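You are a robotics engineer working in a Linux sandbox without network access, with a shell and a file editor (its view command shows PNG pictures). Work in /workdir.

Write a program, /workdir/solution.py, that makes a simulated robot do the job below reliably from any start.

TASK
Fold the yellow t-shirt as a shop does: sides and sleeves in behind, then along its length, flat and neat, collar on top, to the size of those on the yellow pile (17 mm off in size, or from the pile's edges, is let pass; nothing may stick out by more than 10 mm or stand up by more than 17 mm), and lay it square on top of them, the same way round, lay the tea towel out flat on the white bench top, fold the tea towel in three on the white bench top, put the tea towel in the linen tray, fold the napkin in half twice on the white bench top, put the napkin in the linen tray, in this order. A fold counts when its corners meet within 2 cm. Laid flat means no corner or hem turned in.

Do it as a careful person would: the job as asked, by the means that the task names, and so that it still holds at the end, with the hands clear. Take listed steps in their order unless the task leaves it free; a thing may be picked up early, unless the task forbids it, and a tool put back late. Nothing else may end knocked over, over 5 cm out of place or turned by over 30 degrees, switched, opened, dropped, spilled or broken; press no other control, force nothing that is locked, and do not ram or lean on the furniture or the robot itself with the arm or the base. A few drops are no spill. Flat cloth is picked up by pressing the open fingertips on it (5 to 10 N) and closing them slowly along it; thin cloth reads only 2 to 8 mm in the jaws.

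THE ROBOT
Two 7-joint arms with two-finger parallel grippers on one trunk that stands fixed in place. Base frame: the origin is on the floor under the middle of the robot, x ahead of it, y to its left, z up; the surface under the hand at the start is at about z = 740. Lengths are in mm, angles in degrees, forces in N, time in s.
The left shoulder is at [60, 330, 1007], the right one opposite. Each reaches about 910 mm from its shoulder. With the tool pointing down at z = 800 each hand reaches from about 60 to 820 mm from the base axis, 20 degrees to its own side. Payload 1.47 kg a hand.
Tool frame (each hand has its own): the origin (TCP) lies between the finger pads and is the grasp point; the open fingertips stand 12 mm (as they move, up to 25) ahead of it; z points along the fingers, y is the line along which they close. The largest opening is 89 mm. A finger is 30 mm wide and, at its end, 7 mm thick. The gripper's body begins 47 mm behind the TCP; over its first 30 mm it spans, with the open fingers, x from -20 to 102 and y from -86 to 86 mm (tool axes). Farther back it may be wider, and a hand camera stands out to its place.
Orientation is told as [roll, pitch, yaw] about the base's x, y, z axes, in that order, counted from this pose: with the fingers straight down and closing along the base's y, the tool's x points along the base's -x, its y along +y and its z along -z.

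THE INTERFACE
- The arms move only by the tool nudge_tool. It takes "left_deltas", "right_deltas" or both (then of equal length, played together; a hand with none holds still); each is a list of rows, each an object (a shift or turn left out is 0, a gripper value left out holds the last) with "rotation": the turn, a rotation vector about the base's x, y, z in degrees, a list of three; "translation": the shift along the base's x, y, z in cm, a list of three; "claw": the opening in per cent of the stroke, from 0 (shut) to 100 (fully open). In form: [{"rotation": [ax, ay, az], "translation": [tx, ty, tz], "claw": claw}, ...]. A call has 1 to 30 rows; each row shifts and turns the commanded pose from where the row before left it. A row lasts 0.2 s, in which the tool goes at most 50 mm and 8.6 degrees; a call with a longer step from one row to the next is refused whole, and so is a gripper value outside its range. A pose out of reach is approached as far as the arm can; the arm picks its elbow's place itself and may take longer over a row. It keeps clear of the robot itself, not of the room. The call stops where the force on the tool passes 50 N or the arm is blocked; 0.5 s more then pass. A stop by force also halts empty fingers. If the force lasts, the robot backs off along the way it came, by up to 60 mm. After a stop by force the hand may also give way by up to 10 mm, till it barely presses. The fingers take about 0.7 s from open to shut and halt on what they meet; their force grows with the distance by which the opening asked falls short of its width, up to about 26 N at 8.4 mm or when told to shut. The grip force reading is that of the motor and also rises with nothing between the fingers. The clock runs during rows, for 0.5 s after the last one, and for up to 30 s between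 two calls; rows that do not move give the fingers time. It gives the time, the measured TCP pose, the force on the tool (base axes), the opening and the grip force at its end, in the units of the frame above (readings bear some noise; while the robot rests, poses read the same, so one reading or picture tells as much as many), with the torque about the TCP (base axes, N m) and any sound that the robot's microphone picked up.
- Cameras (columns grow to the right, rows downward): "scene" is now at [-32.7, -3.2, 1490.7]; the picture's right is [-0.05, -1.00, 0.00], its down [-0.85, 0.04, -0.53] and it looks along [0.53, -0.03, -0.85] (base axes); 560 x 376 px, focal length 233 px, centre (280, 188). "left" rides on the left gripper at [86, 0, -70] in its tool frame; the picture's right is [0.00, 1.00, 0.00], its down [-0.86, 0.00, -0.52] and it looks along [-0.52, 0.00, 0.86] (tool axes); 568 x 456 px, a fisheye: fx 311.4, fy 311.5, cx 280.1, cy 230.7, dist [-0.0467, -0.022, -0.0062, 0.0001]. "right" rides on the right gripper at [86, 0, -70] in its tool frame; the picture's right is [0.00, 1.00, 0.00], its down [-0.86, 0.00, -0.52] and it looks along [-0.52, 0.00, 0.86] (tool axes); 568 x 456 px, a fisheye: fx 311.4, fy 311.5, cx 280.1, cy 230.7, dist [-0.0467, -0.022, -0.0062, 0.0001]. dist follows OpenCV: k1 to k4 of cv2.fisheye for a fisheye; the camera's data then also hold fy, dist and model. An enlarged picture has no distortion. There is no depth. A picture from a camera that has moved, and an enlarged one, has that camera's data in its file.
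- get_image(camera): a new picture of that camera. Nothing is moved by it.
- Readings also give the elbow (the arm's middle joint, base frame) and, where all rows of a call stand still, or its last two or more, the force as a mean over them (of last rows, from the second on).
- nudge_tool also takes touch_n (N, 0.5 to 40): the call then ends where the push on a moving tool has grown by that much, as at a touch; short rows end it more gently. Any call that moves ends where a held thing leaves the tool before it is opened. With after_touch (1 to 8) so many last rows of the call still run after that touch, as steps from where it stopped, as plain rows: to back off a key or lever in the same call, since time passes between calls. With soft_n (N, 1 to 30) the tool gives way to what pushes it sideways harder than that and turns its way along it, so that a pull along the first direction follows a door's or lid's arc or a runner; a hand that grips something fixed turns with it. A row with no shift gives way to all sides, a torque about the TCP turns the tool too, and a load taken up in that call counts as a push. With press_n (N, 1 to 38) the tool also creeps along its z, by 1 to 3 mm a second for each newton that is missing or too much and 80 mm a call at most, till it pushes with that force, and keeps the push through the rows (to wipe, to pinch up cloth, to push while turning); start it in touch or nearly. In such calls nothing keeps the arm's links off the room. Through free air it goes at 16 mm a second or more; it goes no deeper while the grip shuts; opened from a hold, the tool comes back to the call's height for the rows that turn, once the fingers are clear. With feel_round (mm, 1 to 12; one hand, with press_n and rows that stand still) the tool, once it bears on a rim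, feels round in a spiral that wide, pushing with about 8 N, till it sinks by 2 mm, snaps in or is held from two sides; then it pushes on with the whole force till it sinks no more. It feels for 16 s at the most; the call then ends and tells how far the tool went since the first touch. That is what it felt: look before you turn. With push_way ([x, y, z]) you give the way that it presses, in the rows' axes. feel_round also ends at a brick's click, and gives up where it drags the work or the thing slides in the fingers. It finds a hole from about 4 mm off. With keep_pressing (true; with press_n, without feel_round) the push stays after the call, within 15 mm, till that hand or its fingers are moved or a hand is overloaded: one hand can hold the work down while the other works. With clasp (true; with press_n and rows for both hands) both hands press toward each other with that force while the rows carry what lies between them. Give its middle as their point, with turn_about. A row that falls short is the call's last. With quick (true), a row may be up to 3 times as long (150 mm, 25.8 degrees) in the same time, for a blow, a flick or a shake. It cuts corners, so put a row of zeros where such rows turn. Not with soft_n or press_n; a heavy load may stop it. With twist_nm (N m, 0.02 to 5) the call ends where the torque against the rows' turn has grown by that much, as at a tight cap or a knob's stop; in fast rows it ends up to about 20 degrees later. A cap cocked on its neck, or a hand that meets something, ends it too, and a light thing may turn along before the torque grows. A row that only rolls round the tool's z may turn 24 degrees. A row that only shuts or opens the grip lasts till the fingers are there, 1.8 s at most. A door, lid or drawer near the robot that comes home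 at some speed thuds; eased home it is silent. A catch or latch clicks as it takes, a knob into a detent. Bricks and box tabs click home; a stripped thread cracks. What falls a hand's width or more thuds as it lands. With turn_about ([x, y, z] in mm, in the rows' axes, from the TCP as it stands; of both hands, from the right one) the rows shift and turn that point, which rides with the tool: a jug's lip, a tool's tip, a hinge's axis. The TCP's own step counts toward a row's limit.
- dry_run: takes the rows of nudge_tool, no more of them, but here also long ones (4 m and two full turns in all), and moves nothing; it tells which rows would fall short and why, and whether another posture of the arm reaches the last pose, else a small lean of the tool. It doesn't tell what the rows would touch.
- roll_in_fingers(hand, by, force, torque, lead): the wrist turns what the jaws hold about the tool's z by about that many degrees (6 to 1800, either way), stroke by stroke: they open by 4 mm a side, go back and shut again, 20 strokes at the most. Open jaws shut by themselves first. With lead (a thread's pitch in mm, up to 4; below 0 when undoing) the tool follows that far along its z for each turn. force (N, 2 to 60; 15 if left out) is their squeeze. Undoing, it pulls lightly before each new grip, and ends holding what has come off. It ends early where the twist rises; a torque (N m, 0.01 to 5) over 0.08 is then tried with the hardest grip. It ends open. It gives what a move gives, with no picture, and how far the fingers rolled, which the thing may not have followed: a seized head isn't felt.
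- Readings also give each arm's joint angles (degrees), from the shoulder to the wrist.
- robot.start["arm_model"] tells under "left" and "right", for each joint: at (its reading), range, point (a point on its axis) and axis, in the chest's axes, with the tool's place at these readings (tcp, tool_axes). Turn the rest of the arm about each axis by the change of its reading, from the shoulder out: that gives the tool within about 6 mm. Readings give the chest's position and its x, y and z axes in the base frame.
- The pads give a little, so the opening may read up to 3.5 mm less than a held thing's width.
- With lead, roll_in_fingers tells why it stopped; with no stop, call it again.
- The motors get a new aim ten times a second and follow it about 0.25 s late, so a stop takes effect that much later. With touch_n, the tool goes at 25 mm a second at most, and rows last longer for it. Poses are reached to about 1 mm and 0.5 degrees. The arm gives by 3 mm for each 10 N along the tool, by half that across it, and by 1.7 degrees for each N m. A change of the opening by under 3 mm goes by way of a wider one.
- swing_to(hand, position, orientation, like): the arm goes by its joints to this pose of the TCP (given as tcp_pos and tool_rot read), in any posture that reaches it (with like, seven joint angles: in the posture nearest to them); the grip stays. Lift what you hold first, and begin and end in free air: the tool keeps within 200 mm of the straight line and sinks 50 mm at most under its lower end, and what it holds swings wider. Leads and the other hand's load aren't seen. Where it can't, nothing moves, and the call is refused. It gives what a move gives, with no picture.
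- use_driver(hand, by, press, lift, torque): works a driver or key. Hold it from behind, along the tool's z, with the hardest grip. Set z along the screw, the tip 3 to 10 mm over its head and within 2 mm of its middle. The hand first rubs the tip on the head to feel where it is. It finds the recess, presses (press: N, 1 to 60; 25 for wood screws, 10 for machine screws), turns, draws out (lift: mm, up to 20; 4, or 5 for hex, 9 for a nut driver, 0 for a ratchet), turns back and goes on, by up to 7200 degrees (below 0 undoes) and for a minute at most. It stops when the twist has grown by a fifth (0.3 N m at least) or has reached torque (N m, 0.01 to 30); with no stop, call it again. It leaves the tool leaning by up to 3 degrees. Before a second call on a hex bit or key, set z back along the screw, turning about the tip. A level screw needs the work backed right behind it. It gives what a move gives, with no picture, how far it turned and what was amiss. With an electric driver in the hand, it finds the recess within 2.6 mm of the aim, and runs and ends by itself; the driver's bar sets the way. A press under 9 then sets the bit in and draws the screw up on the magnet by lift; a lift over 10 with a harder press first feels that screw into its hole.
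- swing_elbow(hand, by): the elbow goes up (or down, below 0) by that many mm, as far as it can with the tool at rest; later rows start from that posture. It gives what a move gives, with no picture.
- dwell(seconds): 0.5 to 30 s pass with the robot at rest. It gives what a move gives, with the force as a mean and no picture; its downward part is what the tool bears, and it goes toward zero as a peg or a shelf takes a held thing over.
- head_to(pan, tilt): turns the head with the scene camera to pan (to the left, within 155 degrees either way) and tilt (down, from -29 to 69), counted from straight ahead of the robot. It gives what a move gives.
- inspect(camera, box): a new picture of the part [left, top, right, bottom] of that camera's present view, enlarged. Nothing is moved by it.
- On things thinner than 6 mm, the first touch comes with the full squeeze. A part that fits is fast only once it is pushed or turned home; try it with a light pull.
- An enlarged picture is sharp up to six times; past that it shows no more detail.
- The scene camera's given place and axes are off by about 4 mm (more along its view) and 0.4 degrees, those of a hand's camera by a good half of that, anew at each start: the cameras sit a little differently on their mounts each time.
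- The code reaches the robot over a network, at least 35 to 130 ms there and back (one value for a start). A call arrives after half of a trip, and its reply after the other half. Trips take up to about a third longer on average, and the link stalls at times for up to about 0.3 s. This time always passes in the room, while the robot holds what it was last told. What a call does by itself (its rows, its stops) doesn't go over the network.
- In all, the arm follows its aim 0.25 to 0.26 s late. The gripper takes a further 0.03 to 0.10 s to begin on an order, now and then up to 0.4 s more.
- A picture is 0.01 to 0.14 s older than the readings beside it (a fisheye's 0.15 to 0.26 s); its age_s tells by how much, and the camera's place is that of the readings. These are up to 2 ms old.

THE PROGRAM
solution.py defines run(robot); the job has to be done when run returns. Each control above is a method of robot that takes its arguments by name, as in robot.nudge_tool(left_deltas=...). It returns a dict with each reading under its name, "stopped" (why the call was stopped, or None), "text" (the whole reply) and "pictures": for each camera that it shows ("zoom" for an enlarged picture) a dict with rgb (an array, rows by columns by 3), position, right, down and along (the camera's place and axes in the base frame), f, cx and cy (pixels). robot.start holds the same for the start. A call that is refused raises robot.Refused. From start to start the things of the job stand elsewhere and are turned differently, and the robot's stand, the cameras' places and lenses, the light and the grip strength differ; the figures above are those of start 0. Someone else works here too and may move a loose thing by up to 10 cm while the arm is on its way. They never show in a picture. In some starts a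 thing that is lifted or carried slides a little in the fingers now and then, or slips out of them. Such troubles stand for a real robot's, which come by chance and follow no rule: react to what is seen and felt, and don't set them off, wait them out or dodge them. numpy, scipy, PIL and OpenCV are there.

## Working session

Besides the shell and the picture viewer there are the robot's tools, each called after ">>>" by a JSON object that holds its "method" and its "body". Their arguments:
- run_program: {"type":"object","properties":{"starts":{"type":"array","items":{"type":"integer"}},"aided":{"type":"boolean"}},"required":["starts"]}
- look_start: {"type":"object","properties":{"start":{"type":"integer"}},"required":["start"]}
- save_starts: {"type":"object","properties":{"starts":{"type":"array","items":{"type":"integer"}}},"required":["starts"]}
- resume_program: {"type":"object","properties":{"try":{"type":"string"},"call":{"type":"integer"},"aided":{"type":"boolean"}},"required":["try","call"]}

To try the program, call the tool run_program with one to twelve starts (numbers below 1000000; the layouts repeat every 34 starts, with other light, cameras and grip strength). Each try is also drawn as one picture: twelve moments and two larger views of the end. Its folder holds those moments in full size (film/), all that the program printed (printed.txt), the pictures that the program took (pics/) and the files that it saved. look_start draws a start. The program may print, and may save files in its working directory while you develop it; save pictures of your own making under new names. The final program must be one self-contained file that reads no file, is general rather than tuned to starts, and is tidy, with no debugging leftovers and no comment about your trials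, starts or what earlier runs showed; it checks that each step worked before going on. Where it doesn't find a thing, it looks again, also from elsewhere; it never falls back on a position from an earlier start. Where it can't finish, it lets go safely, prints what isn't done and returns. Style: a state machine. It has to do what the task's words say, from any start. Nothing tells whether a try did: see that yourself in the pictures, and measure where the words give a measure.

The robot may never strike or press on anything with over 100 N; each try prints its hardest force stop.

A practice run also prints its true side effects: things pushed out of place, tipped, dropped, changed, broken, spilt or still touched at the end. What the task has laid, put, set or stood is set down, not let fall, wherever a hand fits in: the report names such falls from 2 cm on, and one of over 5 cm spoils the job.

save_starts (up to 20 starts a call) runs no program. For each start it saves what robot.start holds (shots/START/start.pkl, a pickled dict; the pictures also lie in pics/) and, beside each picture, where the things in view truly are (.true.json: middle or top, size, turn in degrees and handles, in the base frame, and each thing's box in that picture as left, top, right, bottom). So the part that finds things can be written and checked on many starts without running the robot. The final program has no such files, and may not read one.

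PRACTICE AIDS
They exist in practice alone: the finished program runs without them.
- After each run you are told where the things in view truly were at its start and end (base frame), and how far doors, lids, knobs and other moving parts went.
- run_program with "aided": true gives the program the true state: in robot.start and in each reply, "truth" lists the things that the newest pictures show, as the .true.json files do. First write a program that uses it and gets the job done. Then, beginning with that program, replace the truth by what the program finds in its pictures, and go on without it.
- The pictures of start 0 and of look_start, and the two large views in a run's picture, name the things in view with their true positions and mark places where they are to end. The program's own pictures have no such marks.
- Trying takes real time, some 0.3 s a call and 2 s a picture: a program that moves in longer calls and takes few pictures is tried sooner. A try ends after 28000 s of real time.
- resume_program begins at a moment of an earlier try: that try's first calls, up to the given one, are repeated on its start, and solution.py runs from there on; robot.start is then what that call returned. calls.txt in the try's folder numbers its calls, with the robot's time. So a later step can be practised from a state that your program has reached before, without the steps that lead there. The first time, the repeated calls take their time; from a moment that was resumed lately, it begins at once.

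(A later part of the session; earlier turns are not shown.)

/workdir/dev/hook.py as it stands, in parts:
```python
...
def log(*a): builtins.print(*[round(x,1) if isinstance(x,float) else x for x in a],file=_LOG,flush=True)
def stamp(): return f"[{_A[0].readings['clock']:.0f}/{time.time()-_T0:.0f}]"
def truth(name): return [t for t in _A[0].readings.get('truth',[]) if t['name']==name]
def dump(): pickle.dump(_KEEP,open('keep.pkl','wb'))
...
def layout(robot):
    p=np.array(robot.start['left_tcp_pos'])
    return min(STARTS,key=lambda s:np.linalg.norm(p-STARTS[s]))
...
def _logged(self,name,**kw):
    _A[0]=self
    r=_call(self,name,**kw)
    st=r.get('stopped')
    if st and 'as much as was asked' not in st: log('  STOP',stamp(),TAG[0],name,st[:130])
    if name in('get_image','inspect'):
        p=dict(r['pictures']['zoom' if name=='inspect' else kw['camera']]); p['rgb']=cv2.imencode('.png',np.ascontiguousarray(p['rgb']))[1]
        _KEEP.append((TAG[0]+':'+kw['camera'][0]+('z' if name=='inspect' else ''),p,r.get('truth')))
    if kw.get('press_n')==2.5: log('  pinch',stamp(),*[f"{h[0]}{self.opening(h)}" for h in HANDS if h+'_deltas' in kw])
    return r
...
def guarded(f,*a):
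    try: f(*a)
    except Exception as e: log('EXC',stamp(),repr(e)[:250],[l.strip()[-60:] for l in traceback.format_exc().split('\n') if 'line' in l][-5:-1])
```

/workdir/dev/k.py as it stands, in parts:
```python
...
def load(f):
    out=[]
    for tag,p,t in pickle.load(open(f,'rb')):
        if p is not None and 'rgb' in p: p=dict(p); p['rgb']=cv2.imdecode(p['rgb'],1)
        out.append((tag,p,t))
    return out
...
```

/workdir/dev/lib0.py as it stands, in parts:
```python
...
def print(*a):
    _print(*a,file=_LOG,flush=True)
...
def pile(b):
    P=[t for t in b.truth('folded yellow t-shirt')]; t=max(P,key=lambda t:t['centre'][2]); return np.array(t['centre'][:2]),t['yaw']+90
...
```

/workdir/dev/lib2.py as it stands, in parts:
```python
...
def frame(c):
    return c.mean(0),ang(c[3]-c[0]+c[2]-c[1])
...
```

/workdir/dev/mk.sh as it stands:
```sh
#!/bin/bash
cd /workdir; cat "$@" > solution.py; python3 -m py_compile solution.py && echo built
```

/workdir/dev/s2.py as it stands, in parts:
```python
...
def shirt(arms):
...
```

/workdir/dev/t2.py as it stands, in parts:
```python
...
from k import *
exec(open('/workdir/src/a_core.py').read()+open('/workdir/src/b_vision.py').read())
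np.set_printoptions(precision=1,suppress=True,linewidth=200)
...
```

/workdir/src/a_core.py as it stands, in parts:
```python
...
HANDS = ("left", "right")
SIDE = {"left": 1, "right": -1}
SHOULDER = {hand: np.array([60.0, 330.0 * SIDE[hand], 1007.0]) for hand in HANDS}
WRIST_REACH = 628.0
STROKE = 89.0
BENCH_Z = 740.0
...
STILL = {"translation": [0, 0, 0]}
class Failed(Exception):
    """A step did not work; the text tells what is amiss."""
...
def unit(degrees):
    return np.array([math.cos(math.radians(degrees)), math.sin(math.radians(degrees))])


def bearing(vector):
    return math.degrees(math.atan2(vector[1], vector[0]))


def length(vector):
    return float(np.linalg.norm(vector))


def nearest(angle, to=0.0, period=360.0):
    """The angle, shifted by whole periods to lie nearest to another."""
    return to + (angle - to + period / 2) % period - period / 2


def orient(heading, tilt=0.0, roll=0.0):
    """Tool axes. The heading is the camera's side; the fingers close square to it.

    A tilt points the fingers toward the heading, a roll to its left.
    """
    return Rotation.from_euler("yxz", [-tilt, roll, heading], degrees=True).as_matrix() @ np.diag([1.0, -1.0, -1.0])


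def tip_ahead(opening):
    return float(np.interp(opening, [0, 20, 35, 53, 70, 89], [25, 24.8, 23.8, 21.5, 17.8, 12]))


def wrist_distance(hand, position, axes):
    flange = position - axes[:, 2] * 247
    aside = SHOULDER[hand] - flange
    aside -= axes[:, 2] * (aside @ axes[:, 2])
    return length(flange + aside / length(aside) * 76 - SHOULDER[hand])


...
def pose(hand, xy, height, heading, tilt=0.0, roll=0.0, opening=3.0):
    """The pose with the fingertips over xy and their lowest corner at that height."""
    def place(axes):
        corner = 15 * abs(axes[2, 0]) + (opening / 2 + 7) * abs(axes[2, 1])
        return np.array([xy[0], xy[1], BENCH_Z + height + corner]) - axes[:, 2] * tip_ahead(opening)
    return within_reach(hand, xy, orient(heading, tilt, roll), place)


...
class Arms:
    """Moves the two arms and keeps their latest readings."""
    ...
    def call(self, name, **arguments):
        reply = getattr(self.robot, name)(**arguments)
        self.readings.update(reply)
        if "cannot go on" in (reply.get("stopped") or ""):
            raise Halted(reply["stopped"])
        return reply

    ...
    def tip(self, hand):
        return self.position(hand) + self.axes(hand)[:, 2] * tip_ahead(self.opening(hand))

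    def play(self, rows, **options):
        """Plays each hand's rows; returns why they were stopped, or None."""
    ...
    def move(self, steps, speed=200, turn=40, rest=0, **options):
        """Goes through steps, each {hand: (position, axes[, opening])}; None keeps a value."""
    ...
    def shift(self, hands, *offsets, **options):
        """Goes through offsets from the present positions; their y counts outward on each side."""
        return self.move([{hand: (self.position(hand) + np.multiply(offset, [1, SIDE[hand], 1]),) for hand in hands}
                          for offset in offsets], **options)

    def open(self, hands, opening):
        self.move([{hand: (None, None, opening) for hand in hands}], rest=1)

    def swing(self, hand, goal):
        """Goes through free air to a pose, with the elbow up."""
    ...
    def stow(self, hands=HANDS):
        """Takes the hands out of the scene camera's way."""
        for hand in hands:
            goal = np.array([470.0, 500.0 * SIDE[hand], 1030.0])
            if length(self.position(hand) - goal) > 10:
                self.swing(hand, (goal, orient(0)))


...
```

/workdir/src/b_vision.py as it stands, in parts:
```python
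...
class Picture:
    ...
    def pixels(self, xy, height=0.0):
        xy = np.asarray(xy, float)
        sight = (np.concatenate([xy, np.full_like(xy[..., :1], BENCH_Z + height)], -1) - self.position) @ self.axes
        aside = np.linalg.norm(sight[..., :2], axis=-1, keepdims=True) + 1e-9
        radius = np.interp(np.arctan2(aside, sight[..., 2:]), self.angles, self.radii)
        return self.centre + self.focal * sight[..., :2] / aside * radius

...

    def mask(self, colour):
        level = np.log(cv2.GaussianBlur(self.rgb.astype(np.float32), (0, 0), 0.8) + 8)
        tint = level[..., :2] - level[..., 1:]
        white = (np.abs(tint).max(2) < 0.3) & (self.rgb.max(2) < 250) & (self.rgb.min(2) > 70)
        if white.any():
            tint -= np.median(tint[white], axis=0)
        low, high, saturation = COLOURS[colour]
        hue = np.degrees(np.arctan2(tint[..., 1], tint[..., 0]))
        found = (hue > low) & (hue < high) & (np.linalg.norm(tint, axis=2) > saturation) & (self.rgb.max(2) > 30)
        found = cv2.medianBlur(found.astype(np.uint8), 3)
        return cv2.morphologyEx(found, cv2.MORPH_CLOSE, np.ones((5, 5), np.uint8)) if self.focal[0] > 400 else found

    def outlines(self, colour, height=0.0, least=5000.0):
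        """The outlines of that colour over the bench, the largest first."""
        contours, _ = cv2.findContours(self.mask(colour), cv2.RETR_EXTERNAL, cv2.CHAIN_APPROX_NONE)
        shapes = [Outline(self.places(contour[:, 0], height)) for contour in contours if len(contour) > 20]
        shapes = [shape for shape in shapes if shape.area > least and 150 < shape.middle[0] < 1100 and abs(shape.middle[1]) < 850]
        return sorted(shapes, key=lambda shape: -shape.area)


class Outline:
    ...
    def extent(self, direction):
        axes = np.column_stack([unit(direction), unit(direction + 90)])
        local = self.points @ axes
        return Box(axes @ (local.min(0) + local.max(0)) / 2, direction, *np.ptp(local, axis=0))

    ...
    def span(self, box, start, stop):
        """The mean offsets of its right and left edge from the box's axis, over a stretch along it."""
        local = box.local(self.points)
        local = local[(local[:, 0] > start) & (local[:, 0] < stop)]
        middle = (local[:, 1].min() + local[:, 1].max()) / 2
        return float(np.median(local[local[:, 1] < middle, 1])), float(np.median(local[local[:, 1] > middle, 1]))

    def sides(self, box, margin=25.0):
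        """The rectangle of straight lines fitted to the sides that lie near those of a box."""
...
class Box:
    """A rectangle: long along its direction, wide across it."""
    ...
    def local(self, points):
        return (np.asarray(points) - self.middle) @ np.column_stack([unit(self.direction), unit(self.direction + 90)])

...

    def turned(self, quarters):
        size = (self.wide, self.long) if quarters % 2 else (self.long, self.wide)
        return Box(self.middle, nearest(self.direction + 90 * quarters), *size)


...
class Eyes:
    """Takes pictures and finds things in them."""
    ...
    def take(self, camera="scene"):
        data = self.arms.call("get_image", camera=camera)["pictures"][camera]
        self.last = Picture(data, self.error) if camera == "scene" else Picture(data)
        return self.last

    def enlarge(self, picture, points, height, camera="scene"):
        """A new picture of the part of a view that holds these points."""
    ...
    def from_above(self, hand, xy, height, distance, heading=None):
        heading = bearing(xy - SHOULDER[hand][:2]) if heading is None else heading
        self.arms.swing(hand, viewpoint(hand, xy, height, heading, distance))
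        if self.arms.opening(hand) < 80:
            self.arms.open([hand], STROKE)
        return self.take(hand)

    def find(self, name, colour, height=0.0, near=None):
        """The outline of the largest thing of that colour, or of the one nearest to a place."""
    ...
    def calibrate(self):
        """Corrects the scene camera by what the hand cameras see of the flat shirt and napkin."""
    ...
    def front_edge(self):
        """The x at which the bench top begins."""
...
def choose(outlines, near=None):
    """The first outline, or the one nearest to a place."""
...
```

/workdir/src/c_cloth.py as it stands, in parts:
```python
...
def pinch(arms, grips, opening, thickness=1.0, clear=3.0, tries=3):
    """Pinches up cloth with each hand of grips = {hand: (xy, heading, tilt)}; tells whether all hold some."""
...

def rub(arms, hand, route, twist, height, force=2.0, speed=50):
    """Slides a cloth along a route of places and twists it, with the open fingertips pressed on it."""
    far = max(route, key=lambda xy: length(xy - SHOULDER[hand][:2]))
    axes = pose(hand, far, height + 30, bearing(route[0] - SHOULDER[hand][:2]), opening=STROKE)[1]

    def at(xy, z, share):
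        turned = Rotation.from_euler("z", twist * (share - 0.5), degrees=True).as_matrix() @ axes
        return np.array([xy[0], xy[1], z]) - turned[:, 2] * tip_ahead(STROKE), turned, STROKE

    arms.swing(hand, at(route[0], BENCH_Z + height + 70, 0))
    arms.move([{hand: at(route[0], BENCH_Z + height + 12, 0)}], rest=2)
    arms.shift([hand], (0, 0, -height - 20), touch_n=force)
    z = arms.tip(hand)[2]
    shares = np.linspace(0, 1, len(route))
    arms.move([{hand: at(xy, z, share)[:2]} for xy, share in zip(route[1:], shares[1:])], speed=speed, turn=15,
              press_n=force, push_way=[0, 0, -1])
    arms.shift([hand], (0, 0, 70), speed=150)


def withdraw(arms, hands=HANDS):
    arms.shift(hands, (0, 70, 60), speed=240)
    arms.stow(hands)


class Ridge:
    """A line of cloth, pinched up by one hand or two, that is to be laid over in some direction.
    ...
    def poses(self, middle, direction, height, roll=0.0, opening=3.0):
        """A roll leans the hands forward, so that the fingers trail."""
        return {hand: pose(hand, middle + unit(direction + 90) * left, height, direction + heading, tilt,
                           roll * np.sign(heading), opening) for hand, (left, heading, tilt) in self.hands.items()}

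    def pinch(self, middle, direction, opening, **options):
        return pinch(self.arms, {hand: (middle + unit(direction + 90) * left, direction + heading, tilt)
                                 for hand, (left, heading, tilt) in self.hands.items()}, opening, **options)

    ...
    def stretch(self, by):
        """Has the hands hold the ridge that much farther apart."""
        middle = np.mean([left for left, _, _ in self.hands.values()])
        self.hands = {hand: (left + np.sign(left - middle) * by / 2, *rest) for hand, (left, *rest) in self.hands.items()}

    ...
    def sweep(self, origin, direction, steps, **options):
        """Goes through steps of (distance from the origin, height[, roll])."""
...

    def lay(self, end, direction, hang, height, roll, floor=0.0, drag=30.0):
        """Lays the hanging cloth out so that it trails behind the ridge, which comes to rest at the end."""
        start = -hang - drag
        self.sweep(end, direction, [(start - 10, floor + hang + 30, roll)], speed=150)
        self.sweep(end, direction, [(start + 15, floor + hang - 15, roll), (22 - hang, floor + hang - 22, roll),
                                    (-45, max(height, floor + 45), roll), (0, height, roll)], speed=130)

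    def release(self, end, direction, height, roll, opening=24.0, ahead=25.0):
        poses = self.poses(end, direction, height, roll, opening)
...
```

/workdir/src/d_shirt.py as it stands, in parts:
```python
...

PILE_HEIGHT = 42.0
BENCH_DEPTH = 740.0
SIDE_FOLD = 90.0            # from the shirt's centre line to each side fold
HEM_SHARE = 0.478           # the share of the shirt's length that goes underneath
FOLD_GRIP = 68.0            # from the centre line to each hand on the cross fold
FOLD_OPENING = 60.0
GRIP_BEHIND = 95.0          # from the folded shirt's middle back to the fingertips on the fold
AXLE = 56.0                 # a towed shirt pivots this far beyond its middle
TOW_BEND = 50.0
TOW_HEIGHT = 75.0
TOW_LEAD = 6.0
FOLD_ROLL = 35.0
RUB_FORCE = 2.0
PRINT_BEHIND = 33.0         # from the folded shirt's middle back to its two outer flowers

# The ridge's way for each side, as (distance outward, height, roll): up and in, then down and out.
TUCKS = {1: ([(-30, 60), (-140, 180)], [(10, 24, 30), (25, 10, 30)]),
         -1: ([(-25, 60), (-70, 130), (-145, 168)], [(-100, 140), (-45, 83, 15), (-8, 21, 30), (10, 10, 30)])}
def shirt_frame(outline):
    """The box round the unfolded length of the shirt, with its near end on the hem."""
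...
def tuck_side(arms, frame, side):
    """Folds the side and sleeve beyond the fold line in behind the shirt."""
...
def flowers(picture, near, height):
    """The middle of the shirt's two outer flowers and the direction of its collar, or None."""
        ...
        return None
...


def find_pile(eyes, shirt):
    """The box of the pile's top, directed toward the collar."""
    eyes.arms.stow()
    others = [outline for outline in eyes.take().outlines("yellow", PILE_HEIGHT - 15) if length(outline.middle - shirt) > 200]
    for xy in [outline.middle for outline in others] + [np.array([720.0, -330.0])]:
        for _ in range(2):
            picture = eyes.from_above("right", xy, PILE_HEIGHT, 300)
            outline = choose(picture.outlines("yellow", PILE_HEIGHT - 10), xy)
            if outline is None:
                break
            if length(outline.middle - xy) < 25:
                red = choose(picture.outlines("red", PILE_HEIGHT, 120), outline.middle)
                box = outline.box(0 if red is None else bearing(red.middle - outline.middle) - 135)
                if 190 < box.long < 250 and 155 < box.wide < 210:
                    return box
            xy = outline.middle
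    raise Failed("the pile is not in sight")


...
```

```bash
cd /workdir
cp src/d_shirt.py dev/old_d_shirt_tow.py
python3 - <<'E'
import re
s=open('/workdir/src/d_shirt.py').read()
a=s.index('PILE_HEIGHT = 42.0'); b=s.index("# The ridge's way")
s=s[:a]+'''PILE_HEIGHT = 42.0
BENCH_DEPTH = 740.0
SIDE_FOLD = 87.0            # from the shirt's centre line to each side fold
HEM_SHARE = 0.468           # the share of the shirt's length that goes underneath
FOLD_GRIP = 68.0            # from the centre line to each hand on the cross fold
FOLD_OPENING = 60.0
FOLD_ROLL = 50.0
FOLD_DRAG = 25.0
FOLD_SPEED = 130.0
FOLD_STRETCH = 0.0
FOLD_HANG = 180.0           # how far the hem hangs below the fingertips
GRIP_BEHIND = 97.0          # from the folded shirt's middle back to the fingertips on the fold
PRINT_BEHIND = 33.0         # from the folded shirt's middle back to its two outer flowers

'''+s[b:]
a=s.index('def find_pile'); 
s=s[:a]+'''def find_pile(eyes, shirt, guess=None):
    """The box of the pile's top, directed toward the collar."""
    if guess is None:
        eyes.arms.stow()
        places = [outline.middle for outline in eyes.take().outlines("yellow", PILE_HEIGHT - 15)
                  if length(outline.middle - shirt.middle) > 200] + [np.array([720.0, -330.0])]
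    else:
        places = [guess.middle]
    for xy in places:
        for _ in range(3):
            picture = eyes.from_above("right", xy, PILE_HEIGHT, 300)
            picture.hide(shirt.grown(6).corners())
            outline = choose(picture.outlines("yellow", PILE_HEIGHT - 10), xy)
            if outline is None:
                break
            if length(outline.middle - xy) < 25:
                red = choose(picture.outlines("red", PILE_HEIGHT, 120), outline.middle)
                box = outline.box(0 if red is None else bearing(red.middle - outline.middle) - 135)
                if 190 < box.long < 250 and 155 < box.wide < 210:
                    return Box(box.middle, nearest(box.direction), box.long, box.wide)
            xy = outline.middle
    raise Failed("the pile is not in sight")


def fold_ridge(arms):
    return Ridge(arms, left=(-FOLD_GRIP, -90, 0), right=(FOLD_GRIP, 90, 0))


def pile_route(pile, obstacles, wall):
    """Boxes that lead the pile, clear of other things, to where both hands can lay the shirt on it."""
    points = np.concatenate(obstacles)

    def room(box):
        gaps = np.abs(box.local(points)) - [box.long / 2 + 10, box.wide / 2 + 10]
        return min(gaps.max(1).min(), wall - 10 - box.corners()[:, 0].max())

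    def strain(box):
        axes = orient(box.direction + 90, 0, -FOLD_ROLL)
        tips = np.r_[box.at(box.long / 2 + FOLD_DRAG, FOLD_GRIP), BENCH_Z + PILE_HEIGHT + FOLD_HANG + 50]
        return max(0.0, wrist_distance("left", tips - axes[:, 2] * tip_ahead(0), axes) - WRIST_REACH)

    ends = [Box((x, y), direction, pile.long, pile.wide)
            for x in range(480, 780, 15) for y in range(-380, 0, 10) for direction in range(-15, 25, 5)]
    costs = [strain(end) + 2 * max(0.0, 22 - room(end)) + length(end.middle - pile.middle) / 10
             + abs(end.direction - pile.direction) / 3 + abs(end.direction) / 5 if room(end) > 10 else np.inf for end in ends]
    least = min(8.0, room(pile) - 2)
    for index in np.argsort(costs)[:min(400, np.isfinite(costs).sum())]:
        end = ends[index]
        for out, back in ((0, 0), (0, 50), (0, 100), (30, 100), (0, 150), (30, 150), (30, 200)):
            route = [pile, Box(pile.middle + [out, 0], pile.direction, pile.long, pile.wide),
                     Box(end.at(back), end.direction, pile.long, pile.wide), end]
            if all(room(start.toward(stop, share)) >= least for start, stop in zip(route, route[1:]) for share in np.linspace(0, 1, 12)):
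                return route
    raise Failed("there is no free way to bring the pile within reach")


def slide_pile(arms, route, height, force):
    rub(arms, "right", [(box.at(-35), box.direction) for box in route], height, force)


def fold_onto_pile(arms, frame, pile):
    """Folds the narrowed shirt across and lays it on the pile."""
    middle, toward_hem = frame.at((HEM_SHARE - 0.5) * frame.long), frame.direction + 180
    ridge = fold_ridge(arms)
    if not ridge.pinch(middle, toward_hem, FOLD_OPENING, thickness=8, clear=14):
        ridge.release(middle, toward_hem, 8, 0, ahead=0)
        withdraw(arms)
        return False
    ridge.stretch(FOLD_STRETCH)
    ridge.sweep(middle, toward_hem, [(-25, 60, 10), (-90, 150, 25), (-150, 240, 40), (-160, 275, FOLD_ROLL)], speed=150)
    end, forward = pile.at(-GRIP_BEHIND), pile.direction + 180
    ridge.lay(end, forward, FOLD_HANG + 15, PILE_HEIGHT + 8, FOLD_ROLL, floor=PILE_HEIGHT, drag=FOLD_DRAG, speed=FOLD_SPEED)
    ridge.release(end, forward, PILE_HEIGHT - 4, FOLD_ROLL, opening=30, ahead=35)
    return True


def pat(arms, pile):
    """Presses the cross fold flat."""
    ridge = fold_ridge(arms)
    ridge.sweep(pile.at(-88), pile.direction + 180, [(0, PILE_HEIGHT + 70, 0, 30), (0, PILE_HEIGHT + 30, 0, 30)])
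    arms.shift(HANDS, (0, 0, -28), touch_n=4)
    arms.shift(HANDS, (0, 0, 80))


def shirt_on_pile(eyes, pile):
    """The box that the shirt takes up, told from its print."""
    picture = eyes.from_above("right", pile.middle, PILE_HEIGHT, 300)
    picture = eyes.enlarge(picture, Box(pile.middle, pile.direction, 290, 260).corners(), PILE_HEIGHT + 20, "right")
    seen = flowers(picture, pile.middle, PILE_HEIGHT + 22)
    if seen is None:
        raise Failed("the t-shirt does not lie face up on the pile")
    return Box(seen[0] + unit(seen[1]) * PRINT_BEHIND, nearest(seen[1], pile.direction), pile.long, pile.wide)
'''
open('/workdir/src/d_shirt.py','w').write(s)

s=open('/workdir/src/c_cloth.py').read()
a=s.index('def rub('); b=s.index('def withdraw')
s=s[:a]+'''def rub(arms, hand, route, height, force=2.0, speed=60):
    """Slides a thing through a route of (place, direction), with the open fingertips pressed on it."""
    far, facing = max(route, key=lambda step: length(step[0] - SHOULDER[hand][:2]))
    axes = pose(hand, far, height + 30, bearing(far - SHOULDER[hand][:2]), opening=STROKE)[1]

    def at(xy, direction, z):
        turned = Rotation.from_euler("z", direction - facing, degrees=True).as_matrix() @ axes
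        return np.array([xy[0], xy[1], z]) - turned[:, 2] * tip_ahead(STROKE), turned, STROKE

    arms.swing(hand, at(*route[0], BENCH_Z + height + 70))
    arms.move([{hand: at(*route[0], BENCH_Z + height + 8 + 15 * abs(axes[2, 0]))}], rest=2)
    arms.shift([hand], (0, 0, -height - 20), touch_n=min(force, 3.0))
    if force > 3:
        arms.play({hand: [STILL] * 5}, press_n=force, push_way=[0, 0, -1])
    z = arms.tip(hand)[2]
    arms.move([{hand: at(*step, z)[:2]} for step in route[1:]], speed=speed, turn=15, press_n=force, push_way=[0, 0, -1])
    arms.shift([hand], (0, 0, 70), speed=150)


'''+s[b:]
s=s.replace("floor=0.0, drag=30.0):","floor=0.0, drag=30.0, speed=130):").replace("(0, height, roll)], speed=130)","(0, height, roll)], speed=speed)")
open('/workdir/src/c_cloth.py','w').write(s)

s=open('/workdir/src/b_vision.py').read()
s=s.replace('''    def mask(self, colour):''','''    def hide(self, points):
        """Blacks out a patch of the bench."""
        rim = np.concatenate([np.linspace(start, stop, 12) for start, stop in zip(points, np.roll(points, -1, axis=0))])
        self.rgb = cv2.fillPoly(self.rgb.copy(), [self.pixels(rim).round().astype(np.int32)], (0, 0, 0))

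    def mask(self, colour):''')
s=s.replace('''    def turned(self, quarters):''','''    def grown(self, margin):
        return Box(self.middle, self.direction, self.long + 2 * margin, self.wide + 2 * margin)

    def toward(self, other, share):
        return Box(self.middle + (other.middle - self.middle) * share,
                   self.direction + (other.direction - self.direction) * share, self.long, self.wide)

    def rim(self, step=12.0):
        corners = self.corners()
        return np.concatenate([np.linspace(start, stop, math.ceil(length(stop - start) / step), endpoint=False)
                               for start, stop in zip(corners, np.roll(corners, -1, axis=0))])

    def turned(self, quarters):''')
s=s.replace('''    def hide(self, points):
        """Blacks out a patch of the bench."""
        rim = np.concatenate([np.linspace(start, stop, 12) for start, stop in zip(points, np.roll(points, -1, axis=0))])
        self.rgb = cv2.fillPoly(self.rgb.copy(), [self.pixels(rim).round().astype(np.int32)], (0, 0, 0))
''','''    def hide(self, box):
        """Blacks out a patch of the bench."""
        self.rgb = cv2.fillPoly(self.rgb.copy(), [self.pixels(box.rim()).round().astype(np.int32)], (0, 0, 0))
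''')
open('/workdir/src/b_vision.py','w').write(s)
s=open('/workdir/src/d_shirt.py').read().replace("picture.hide(shirt.grown(6).corners())","picture.hide(shirt.grown(4))")
open('/workdir/src/d_shirt.py','w').write(s)
s=open('/workdir/dev/hook.py').read()
s=s.replace("    if name in('get_image','inspect'):","    tx=r.get('text') or ''\n    if not st and 'short' in tx: log('  SHORT',stamp(),TAG[0],tx[max(0,tx.index('short')-80):][:220].replace('\\n',' '))\n    if name in('get_image','inspect'):",1)
open('/workdir/dev/hook.py','w').write(s)
E
cat > dev/t4.py <<'E'
import pickle,time,numpy as np,sys
exec(''.join(open('/workdir/src/'+f).read() for f in('a_core.py','b_vision.py','c_cloth.py','d_shirt.py')))
T=pickle.load(open('/workdir/dev/truth34.pkl','rb'))
P={0:(632,-317,2),1:(772,-317,22),2:(754,-271,-11),3:(645,-354,0),4:(828,-337,-9),5:(794,-233,-5),6:(811,-400,8),7:(639,-356,9),8:(650,-355,3),9:(767,-292,-23),10:(709,-313,10),11:(692,-431,-2),12:(730,-322,34),19:(711,-428,4),29:(653,-318,6),31:(881,-226,4),16:(750,-430,20),22:(700,-450,-20),25:(800,-400,0),27:(800,-450,10)}
for L,p in P.items():
    t=T[L]; bx,by=t['white bench top']['top'][:2]; f=bx-370
    n=np.array(t['napkin']['own_corners'])[:,:2]; nap=np.concatenate([np.linspace(n[i],n[(i+1)%4],20) for i in range(4)])
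    strip=Box((f+252,by+22),0.5,440,196); pile=Box(p[:2],p[2],218,181); t0=time.time()
    try:
        r=pile_route(pile,[nap,strip.rim()],f+740); e=r[-1]
        ps=Ridge(None,left=(-68,-90,0),right=(68,90,0)).poses(e.at(133),e.direction+180,267,50)
        ex=[np.degrees(Rotation.from_matrix(ps[h][1]@orient(e.direction+90*SIDE[h],0,-50*SIDE[h]).T).magnitude()).round() for h in HANDS]
        print(L,(bx,by),[(b.middle.round().astype(int).tolist(),b.direction) for b in r],ex,round(time.time()-t0,1))
    except Failed as e: print(L,e)
E
python3 dev/t4.py
```

```text
0 (565.0, 120.0) [([632, -317], 2.0), ([632, -317], 2.0), ([645, -170], 5.0), ([645, -170], 5.0)] [np.float64(0.0), np.float64(0.0)] 0.3
1 (565.0, -30.0) [([772, -317], 22.0), ([772, -317], 22.0), ([630, -240], 15.0), ([630, -240], 15.0)] [np.float64(12.0), np.float64(0.0)] 0.3
2 (565.0, 70.0) [([754, -271], -11.0), ([754, -271], -11.0), ([630, -190], -5.0), ([630, -190], -5.0)] [np.float64(0.0), np.float64(0.0)] 0.3
3 (565.0, 20.0) [([645, -354], 0.0), ([645, -354], 0.0), ([645, -180], 5.0), ([645, -180], 5.0)] [np.float64(0.0), np.float64(0.0)] 0.3
4 (615.0, -30.0) [([828, -337], -9.0), ([828, -337], -9.0), ([690, -230], 5.0), ([690, -230], 5.0)] [np.float64(34.0), np.float64(0.0)] 0.2
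5 (565.0, 20.0) [([794, -233], -5.0), ([794, -233], -5.0), ([645, -180], 5.0), ([645, -180], 5.0)] [np.float64(0.0), np.float64(0.0)] 0.3
6 (615.0, -30.0) [([811, -400], 8.0), ([811, -400], 8.0), ([675, -240], 10.0), ([675, -240], 10.0)] [np.float64(26.0), np.float64(0.0)] 0.2
7 (565.0, 70.0) [([639, -356], 9.0), ([639, -356], 9.0), ([694, -171], 10.0), ([645, -180], 10.0)] [np.float64(0.0), np.float64(0.0)] 0.3
8 (565.0, 20.0) [([650, -355], 3.0), ([650, -355], 3.0), ([645, -180], 10.0), ([645, -180], 10.0)] [np.float64(0.0), np.float64(0.0)] 0.3
9 (565.0, 70.0) [([767, -292], -23.0), ([767, -292], -23.0), ([630, -180], -15.0), ([630, -180], -15.0)] [np.float64(0.0), np.float64(0.0)] 0.3
10 (565.0, 70.0) [([709, -313], 10.0), ([709, -313], 10.0), ([615, -210], 10.0), ([615, -210], 10.0)] [np.float64(0.0), np.float64(0.0)] 0.3
11 (565.0, -30.0) [([692, -431], -2.0), ([692, -431], -2.0), ([650, -220], 0.0), ([600, -220], 0.0)] [np.float64(0.0), np.float64(0.0)] 0.3
12 (565.0, 70.0) [([730, -322], 34.0), ([730, -322], 34.0), ([630, -190], 20.0), ([630, -190], 20.0)] [np.float64(0.0), np.float64(0.0)] 0.3
19 (565.0, -80.0) [([711, -428], 4.0), ([711, -428], 4.0), ([600, -280], 5.0), ([600, -280], 5.0)] [np.float64(14.0), np.float64(0.0)] 0.3
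29 (565.0, 70.0) [([653, -318], 6.0), ([653, -318], 6.0), ([645, -180], 5.0), ([645, -180], 5.0)] [np.float64(0.0), np.float64(0.0)] 0.3
31 (665.0, 70.0) [([881, -226], 4.0), ([881, -226], 4.0), ([725, -130], 0.0), ([675, -130], 0.0)] [np.float64(0.0), np.float64(0.0)] 0.2
16 (565.0, -80.0) [([750, -430], 20.0), ([750, -430], 20.0), ([645, -280], 10.0), ([645, -280], 10.0)] [np.float64(30.0), np.float64(0.0)] 0.2
22 (565.0, -80.0) [([700, -450], -20.0), ([730, -450], -20.0), ([674, -303], -5.0), ([525, -290], -5.0)] [np.float64(0.0), np.float64(0.0)] 0.3
25 (565.0, -80.0) [([800, -400], 0.0), ([800, -400], 0.0), ([600, -280], 5.0), ([600, -280], 5.0)] [np.float64(14.0), np.float64(0.0)] 0.3
27 (615.0, -80.0) [([800, -450], 10.0), ([800, -450], 10.0), ([655, -270], 0.0), ([555, -270], 0.0)] [np.float64(2.0), np.float64(0.0)] 0.2
```

```bash
cd /workdir && cat > dev/s4.py <<'E'
def state(tag,eyes,near):
    TAG[0]=tag
    try: s=shirt_on_pile(eyes,near)
    except Failed: s=None
    b=sorted(truth('folded yellow t-shirt'),key=lambda t:-t['centre'][2]); t=truth('yellow t-shirt')
    P=Box(b[0]['centre'][:2],nearest(b[0]['yaw']+90,0,180),229,189) if b else near
    L=lambda x:P.local(np.array(x)[...,:2]).round().astype(int).tolist()
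    log(' ',tag,stamp(),'pile',P,'n',len(b),'print',s and (L(s.middle),round(s.direction-P.direction,1)))
    if t: log('      corners',L(t[0]['corners']),'hem',L(t[0]['own_corners'][:2]),'neck',L(t[0]['neck']),'top',t[0]['top_z']-782,'z',[int(c[2]-782) for c in t[0]['corners']])
    return s,P
def push(arms,a,side,dist):
    local,head,tilt=((-a.long/2-12,0),0,35) if side=='near' else ((0,a.wide/2+22),90,0)
    d=unit(a.direction) if side=='near' else unit(a.direction-90)
    g=lambda s,h:(*pose('right',a.at(*local)+d*s,h,a.direction+head,tilt,opening=STROKE),STROKE)
    arms.swing('right',g(-25,120)); arms.move([{'right':g(-25,4)}],speed=120,rest=1); arms.move([{'right':g(dist+4,4)}],speed=60); arms.move([{'right':g(dist-15,4)},{'right':g(dist-25,110)}])
def shirt(arms):
    eyes=Eyes(arms); arms.stow(); arms.call('head_to',pan=0,tilt=58); TAG[0]='cal'; eyes.calibrate(); front=eyes.front_edge()
    TAG[0]='flat'; f=shirt_frame(eyes.find('t-shirt','yellow',2)); body=f.wide
    tuck_side(arms,f,1)
    TAG[0]='one'; g=shirt_frame(eyes.find('t-shirt','yellow',4)); log(' one',stamp(),g)
    tuck_side(arms,Box(g.at(0,(body-g.wide)/2),g.direction,g.long,body),-1)
    TAG[0]='two'; o=eyes.find('t-shirt','yellow',7); g=o.sides(o.box()); g2=o.extent(g.direction); g=Box(g.at(g.local(g2.middle)[0]),g.direction,g2.long,g.wide); log(' two',stamp(),g,[np.round(o.span(g,s,s+80)) for s in(-200,-40,100)])
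    TAG[0]='nap'; nap=eyes.find('napkin','pink')
    TAG[0]='pile'; home=find_pile(eyes,g2); r=pile_route(home,[nap.points[::6],o.points[::6]],front+BENCH_DEPTH); log(' route',r)
    slide_pile(arms,r,PILE_HEIGHT,5); TAG[0]='park'; pile=find_pile(eyes,g2,r[-1]); log(' parked',stamp(),pile,[(b['centre'],b['yaw']+90) for b in truth('folded yellow t-shirt')])
    _lay=Ridge.lay
    def lay(self,end,direction,hang,height,roll,floor=0,drag=30,speed=130):
        self.sweep(end,direction,[(-hang-drag-10,floor+hang+30,roll)],speed=150,rest=2); TAG[0]='hang'; eyes.enlarge(eyes.take(),Box(pile.at(100),0,300,420).corners(),150); TAG[0]='lay'
        _lay(self,end,direction,hang,height,roll,floor,drag,speed)
    Ridge.lay=lay
    TAG[0]='fold'; arms.stow(); fold_onto_pile(arms,g,pile); withdraw(arms,['left'])
    state('laid',eyes,pile); TAG[0]='pat'; arms.stow()
    for h,goal in fold_ridge(arms).poses(pile.at(-88),pile.direction+180,PILE_HEIGHT+90).items(): arms.swing(h,goal)
    pat(arms,pile); withdraw(arms,['left']); s,P=state('patted',eyes,pile)
    back=[pile]+r[-2::-1]
    if BACK: slide_pile(arms,back,PILE_HEIGHT+35,BACK)
    else:
        push(arms,pile,'near',50); push(arms,Box(pile.at(50),pile.direction,pile.long,pile.wide),'left',100); home=Box(pile.at(50,-100),pile.direction,pile.long,pile.wide)
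    log(' home',home); state('back',eyes,home)
def run(robot):
    L=layout(robot)
    shift=dict(TUCKS={1:(TUCKS[1][0],[(30,24,20),(55,10,20)]),-1:TUCKS[-1]})
    V={0:dict(BACK=6),1:dict(BACK=15,FOLD_ROLL=60),2:dict(BACK=10,FOLD_DRAG=8),3:dict(BACK=0,FOLD_ROLL=35),4:dict(BACK=20,**shift),5:dict(BACK=15,FOLD_GRIP=76),
       6:dict(BACK=25,FOLD_SPEED=70,**shift),7:dict(BACK=0,FOLD_STRETCH=8),9:dict(BACK=10,FOLD_OPENING=46),11:dict(BACK=0,FOLD_DRAG=45),12:dict(BACK=15,FOLD_SPEED=220),31:dict(BACK=10,FOLD_OPENING=72,FOLD_HANG=174,GRIP_BEHIND=92)}[L]
    globals().update(V); log('L',L,{k:v for k,v in V.items() if k!='TUCKS'})
    guarded(shirt,Arms(robot)); dump()
E
dev/mk.sh src/a_core.py src/b_vision.py src/c_cloth.py src/d_shirt.py dev/hook.py dev/s4.py
cat > dev/post.sh <<'E'
#!/bin/bash
# post.sh N : keep the pickles of run N and print its logs
cd /workdir; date; n=$(printf %03d $1); mkdir -p keep/r$1
for d in $(ls -d runs/${n}_start* | sort -t t -k3 -n); do s=${d##*start}; cp $d/keep.pkl keep/r$1/$s.pkl 2>/dev/null; cat $d/log.txt | sed -e 's/array//g' -e 's/np.float64//g' -e 's/\.0\b//g' -e 's/, /,/g' | awk '/^  pinch/{printf " p(%s %s)",$3,$4; next}{printf "\n%s",$0}' | cut -c1-330; done
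E
chmod +x dev/post.sh
```

```text
built
```

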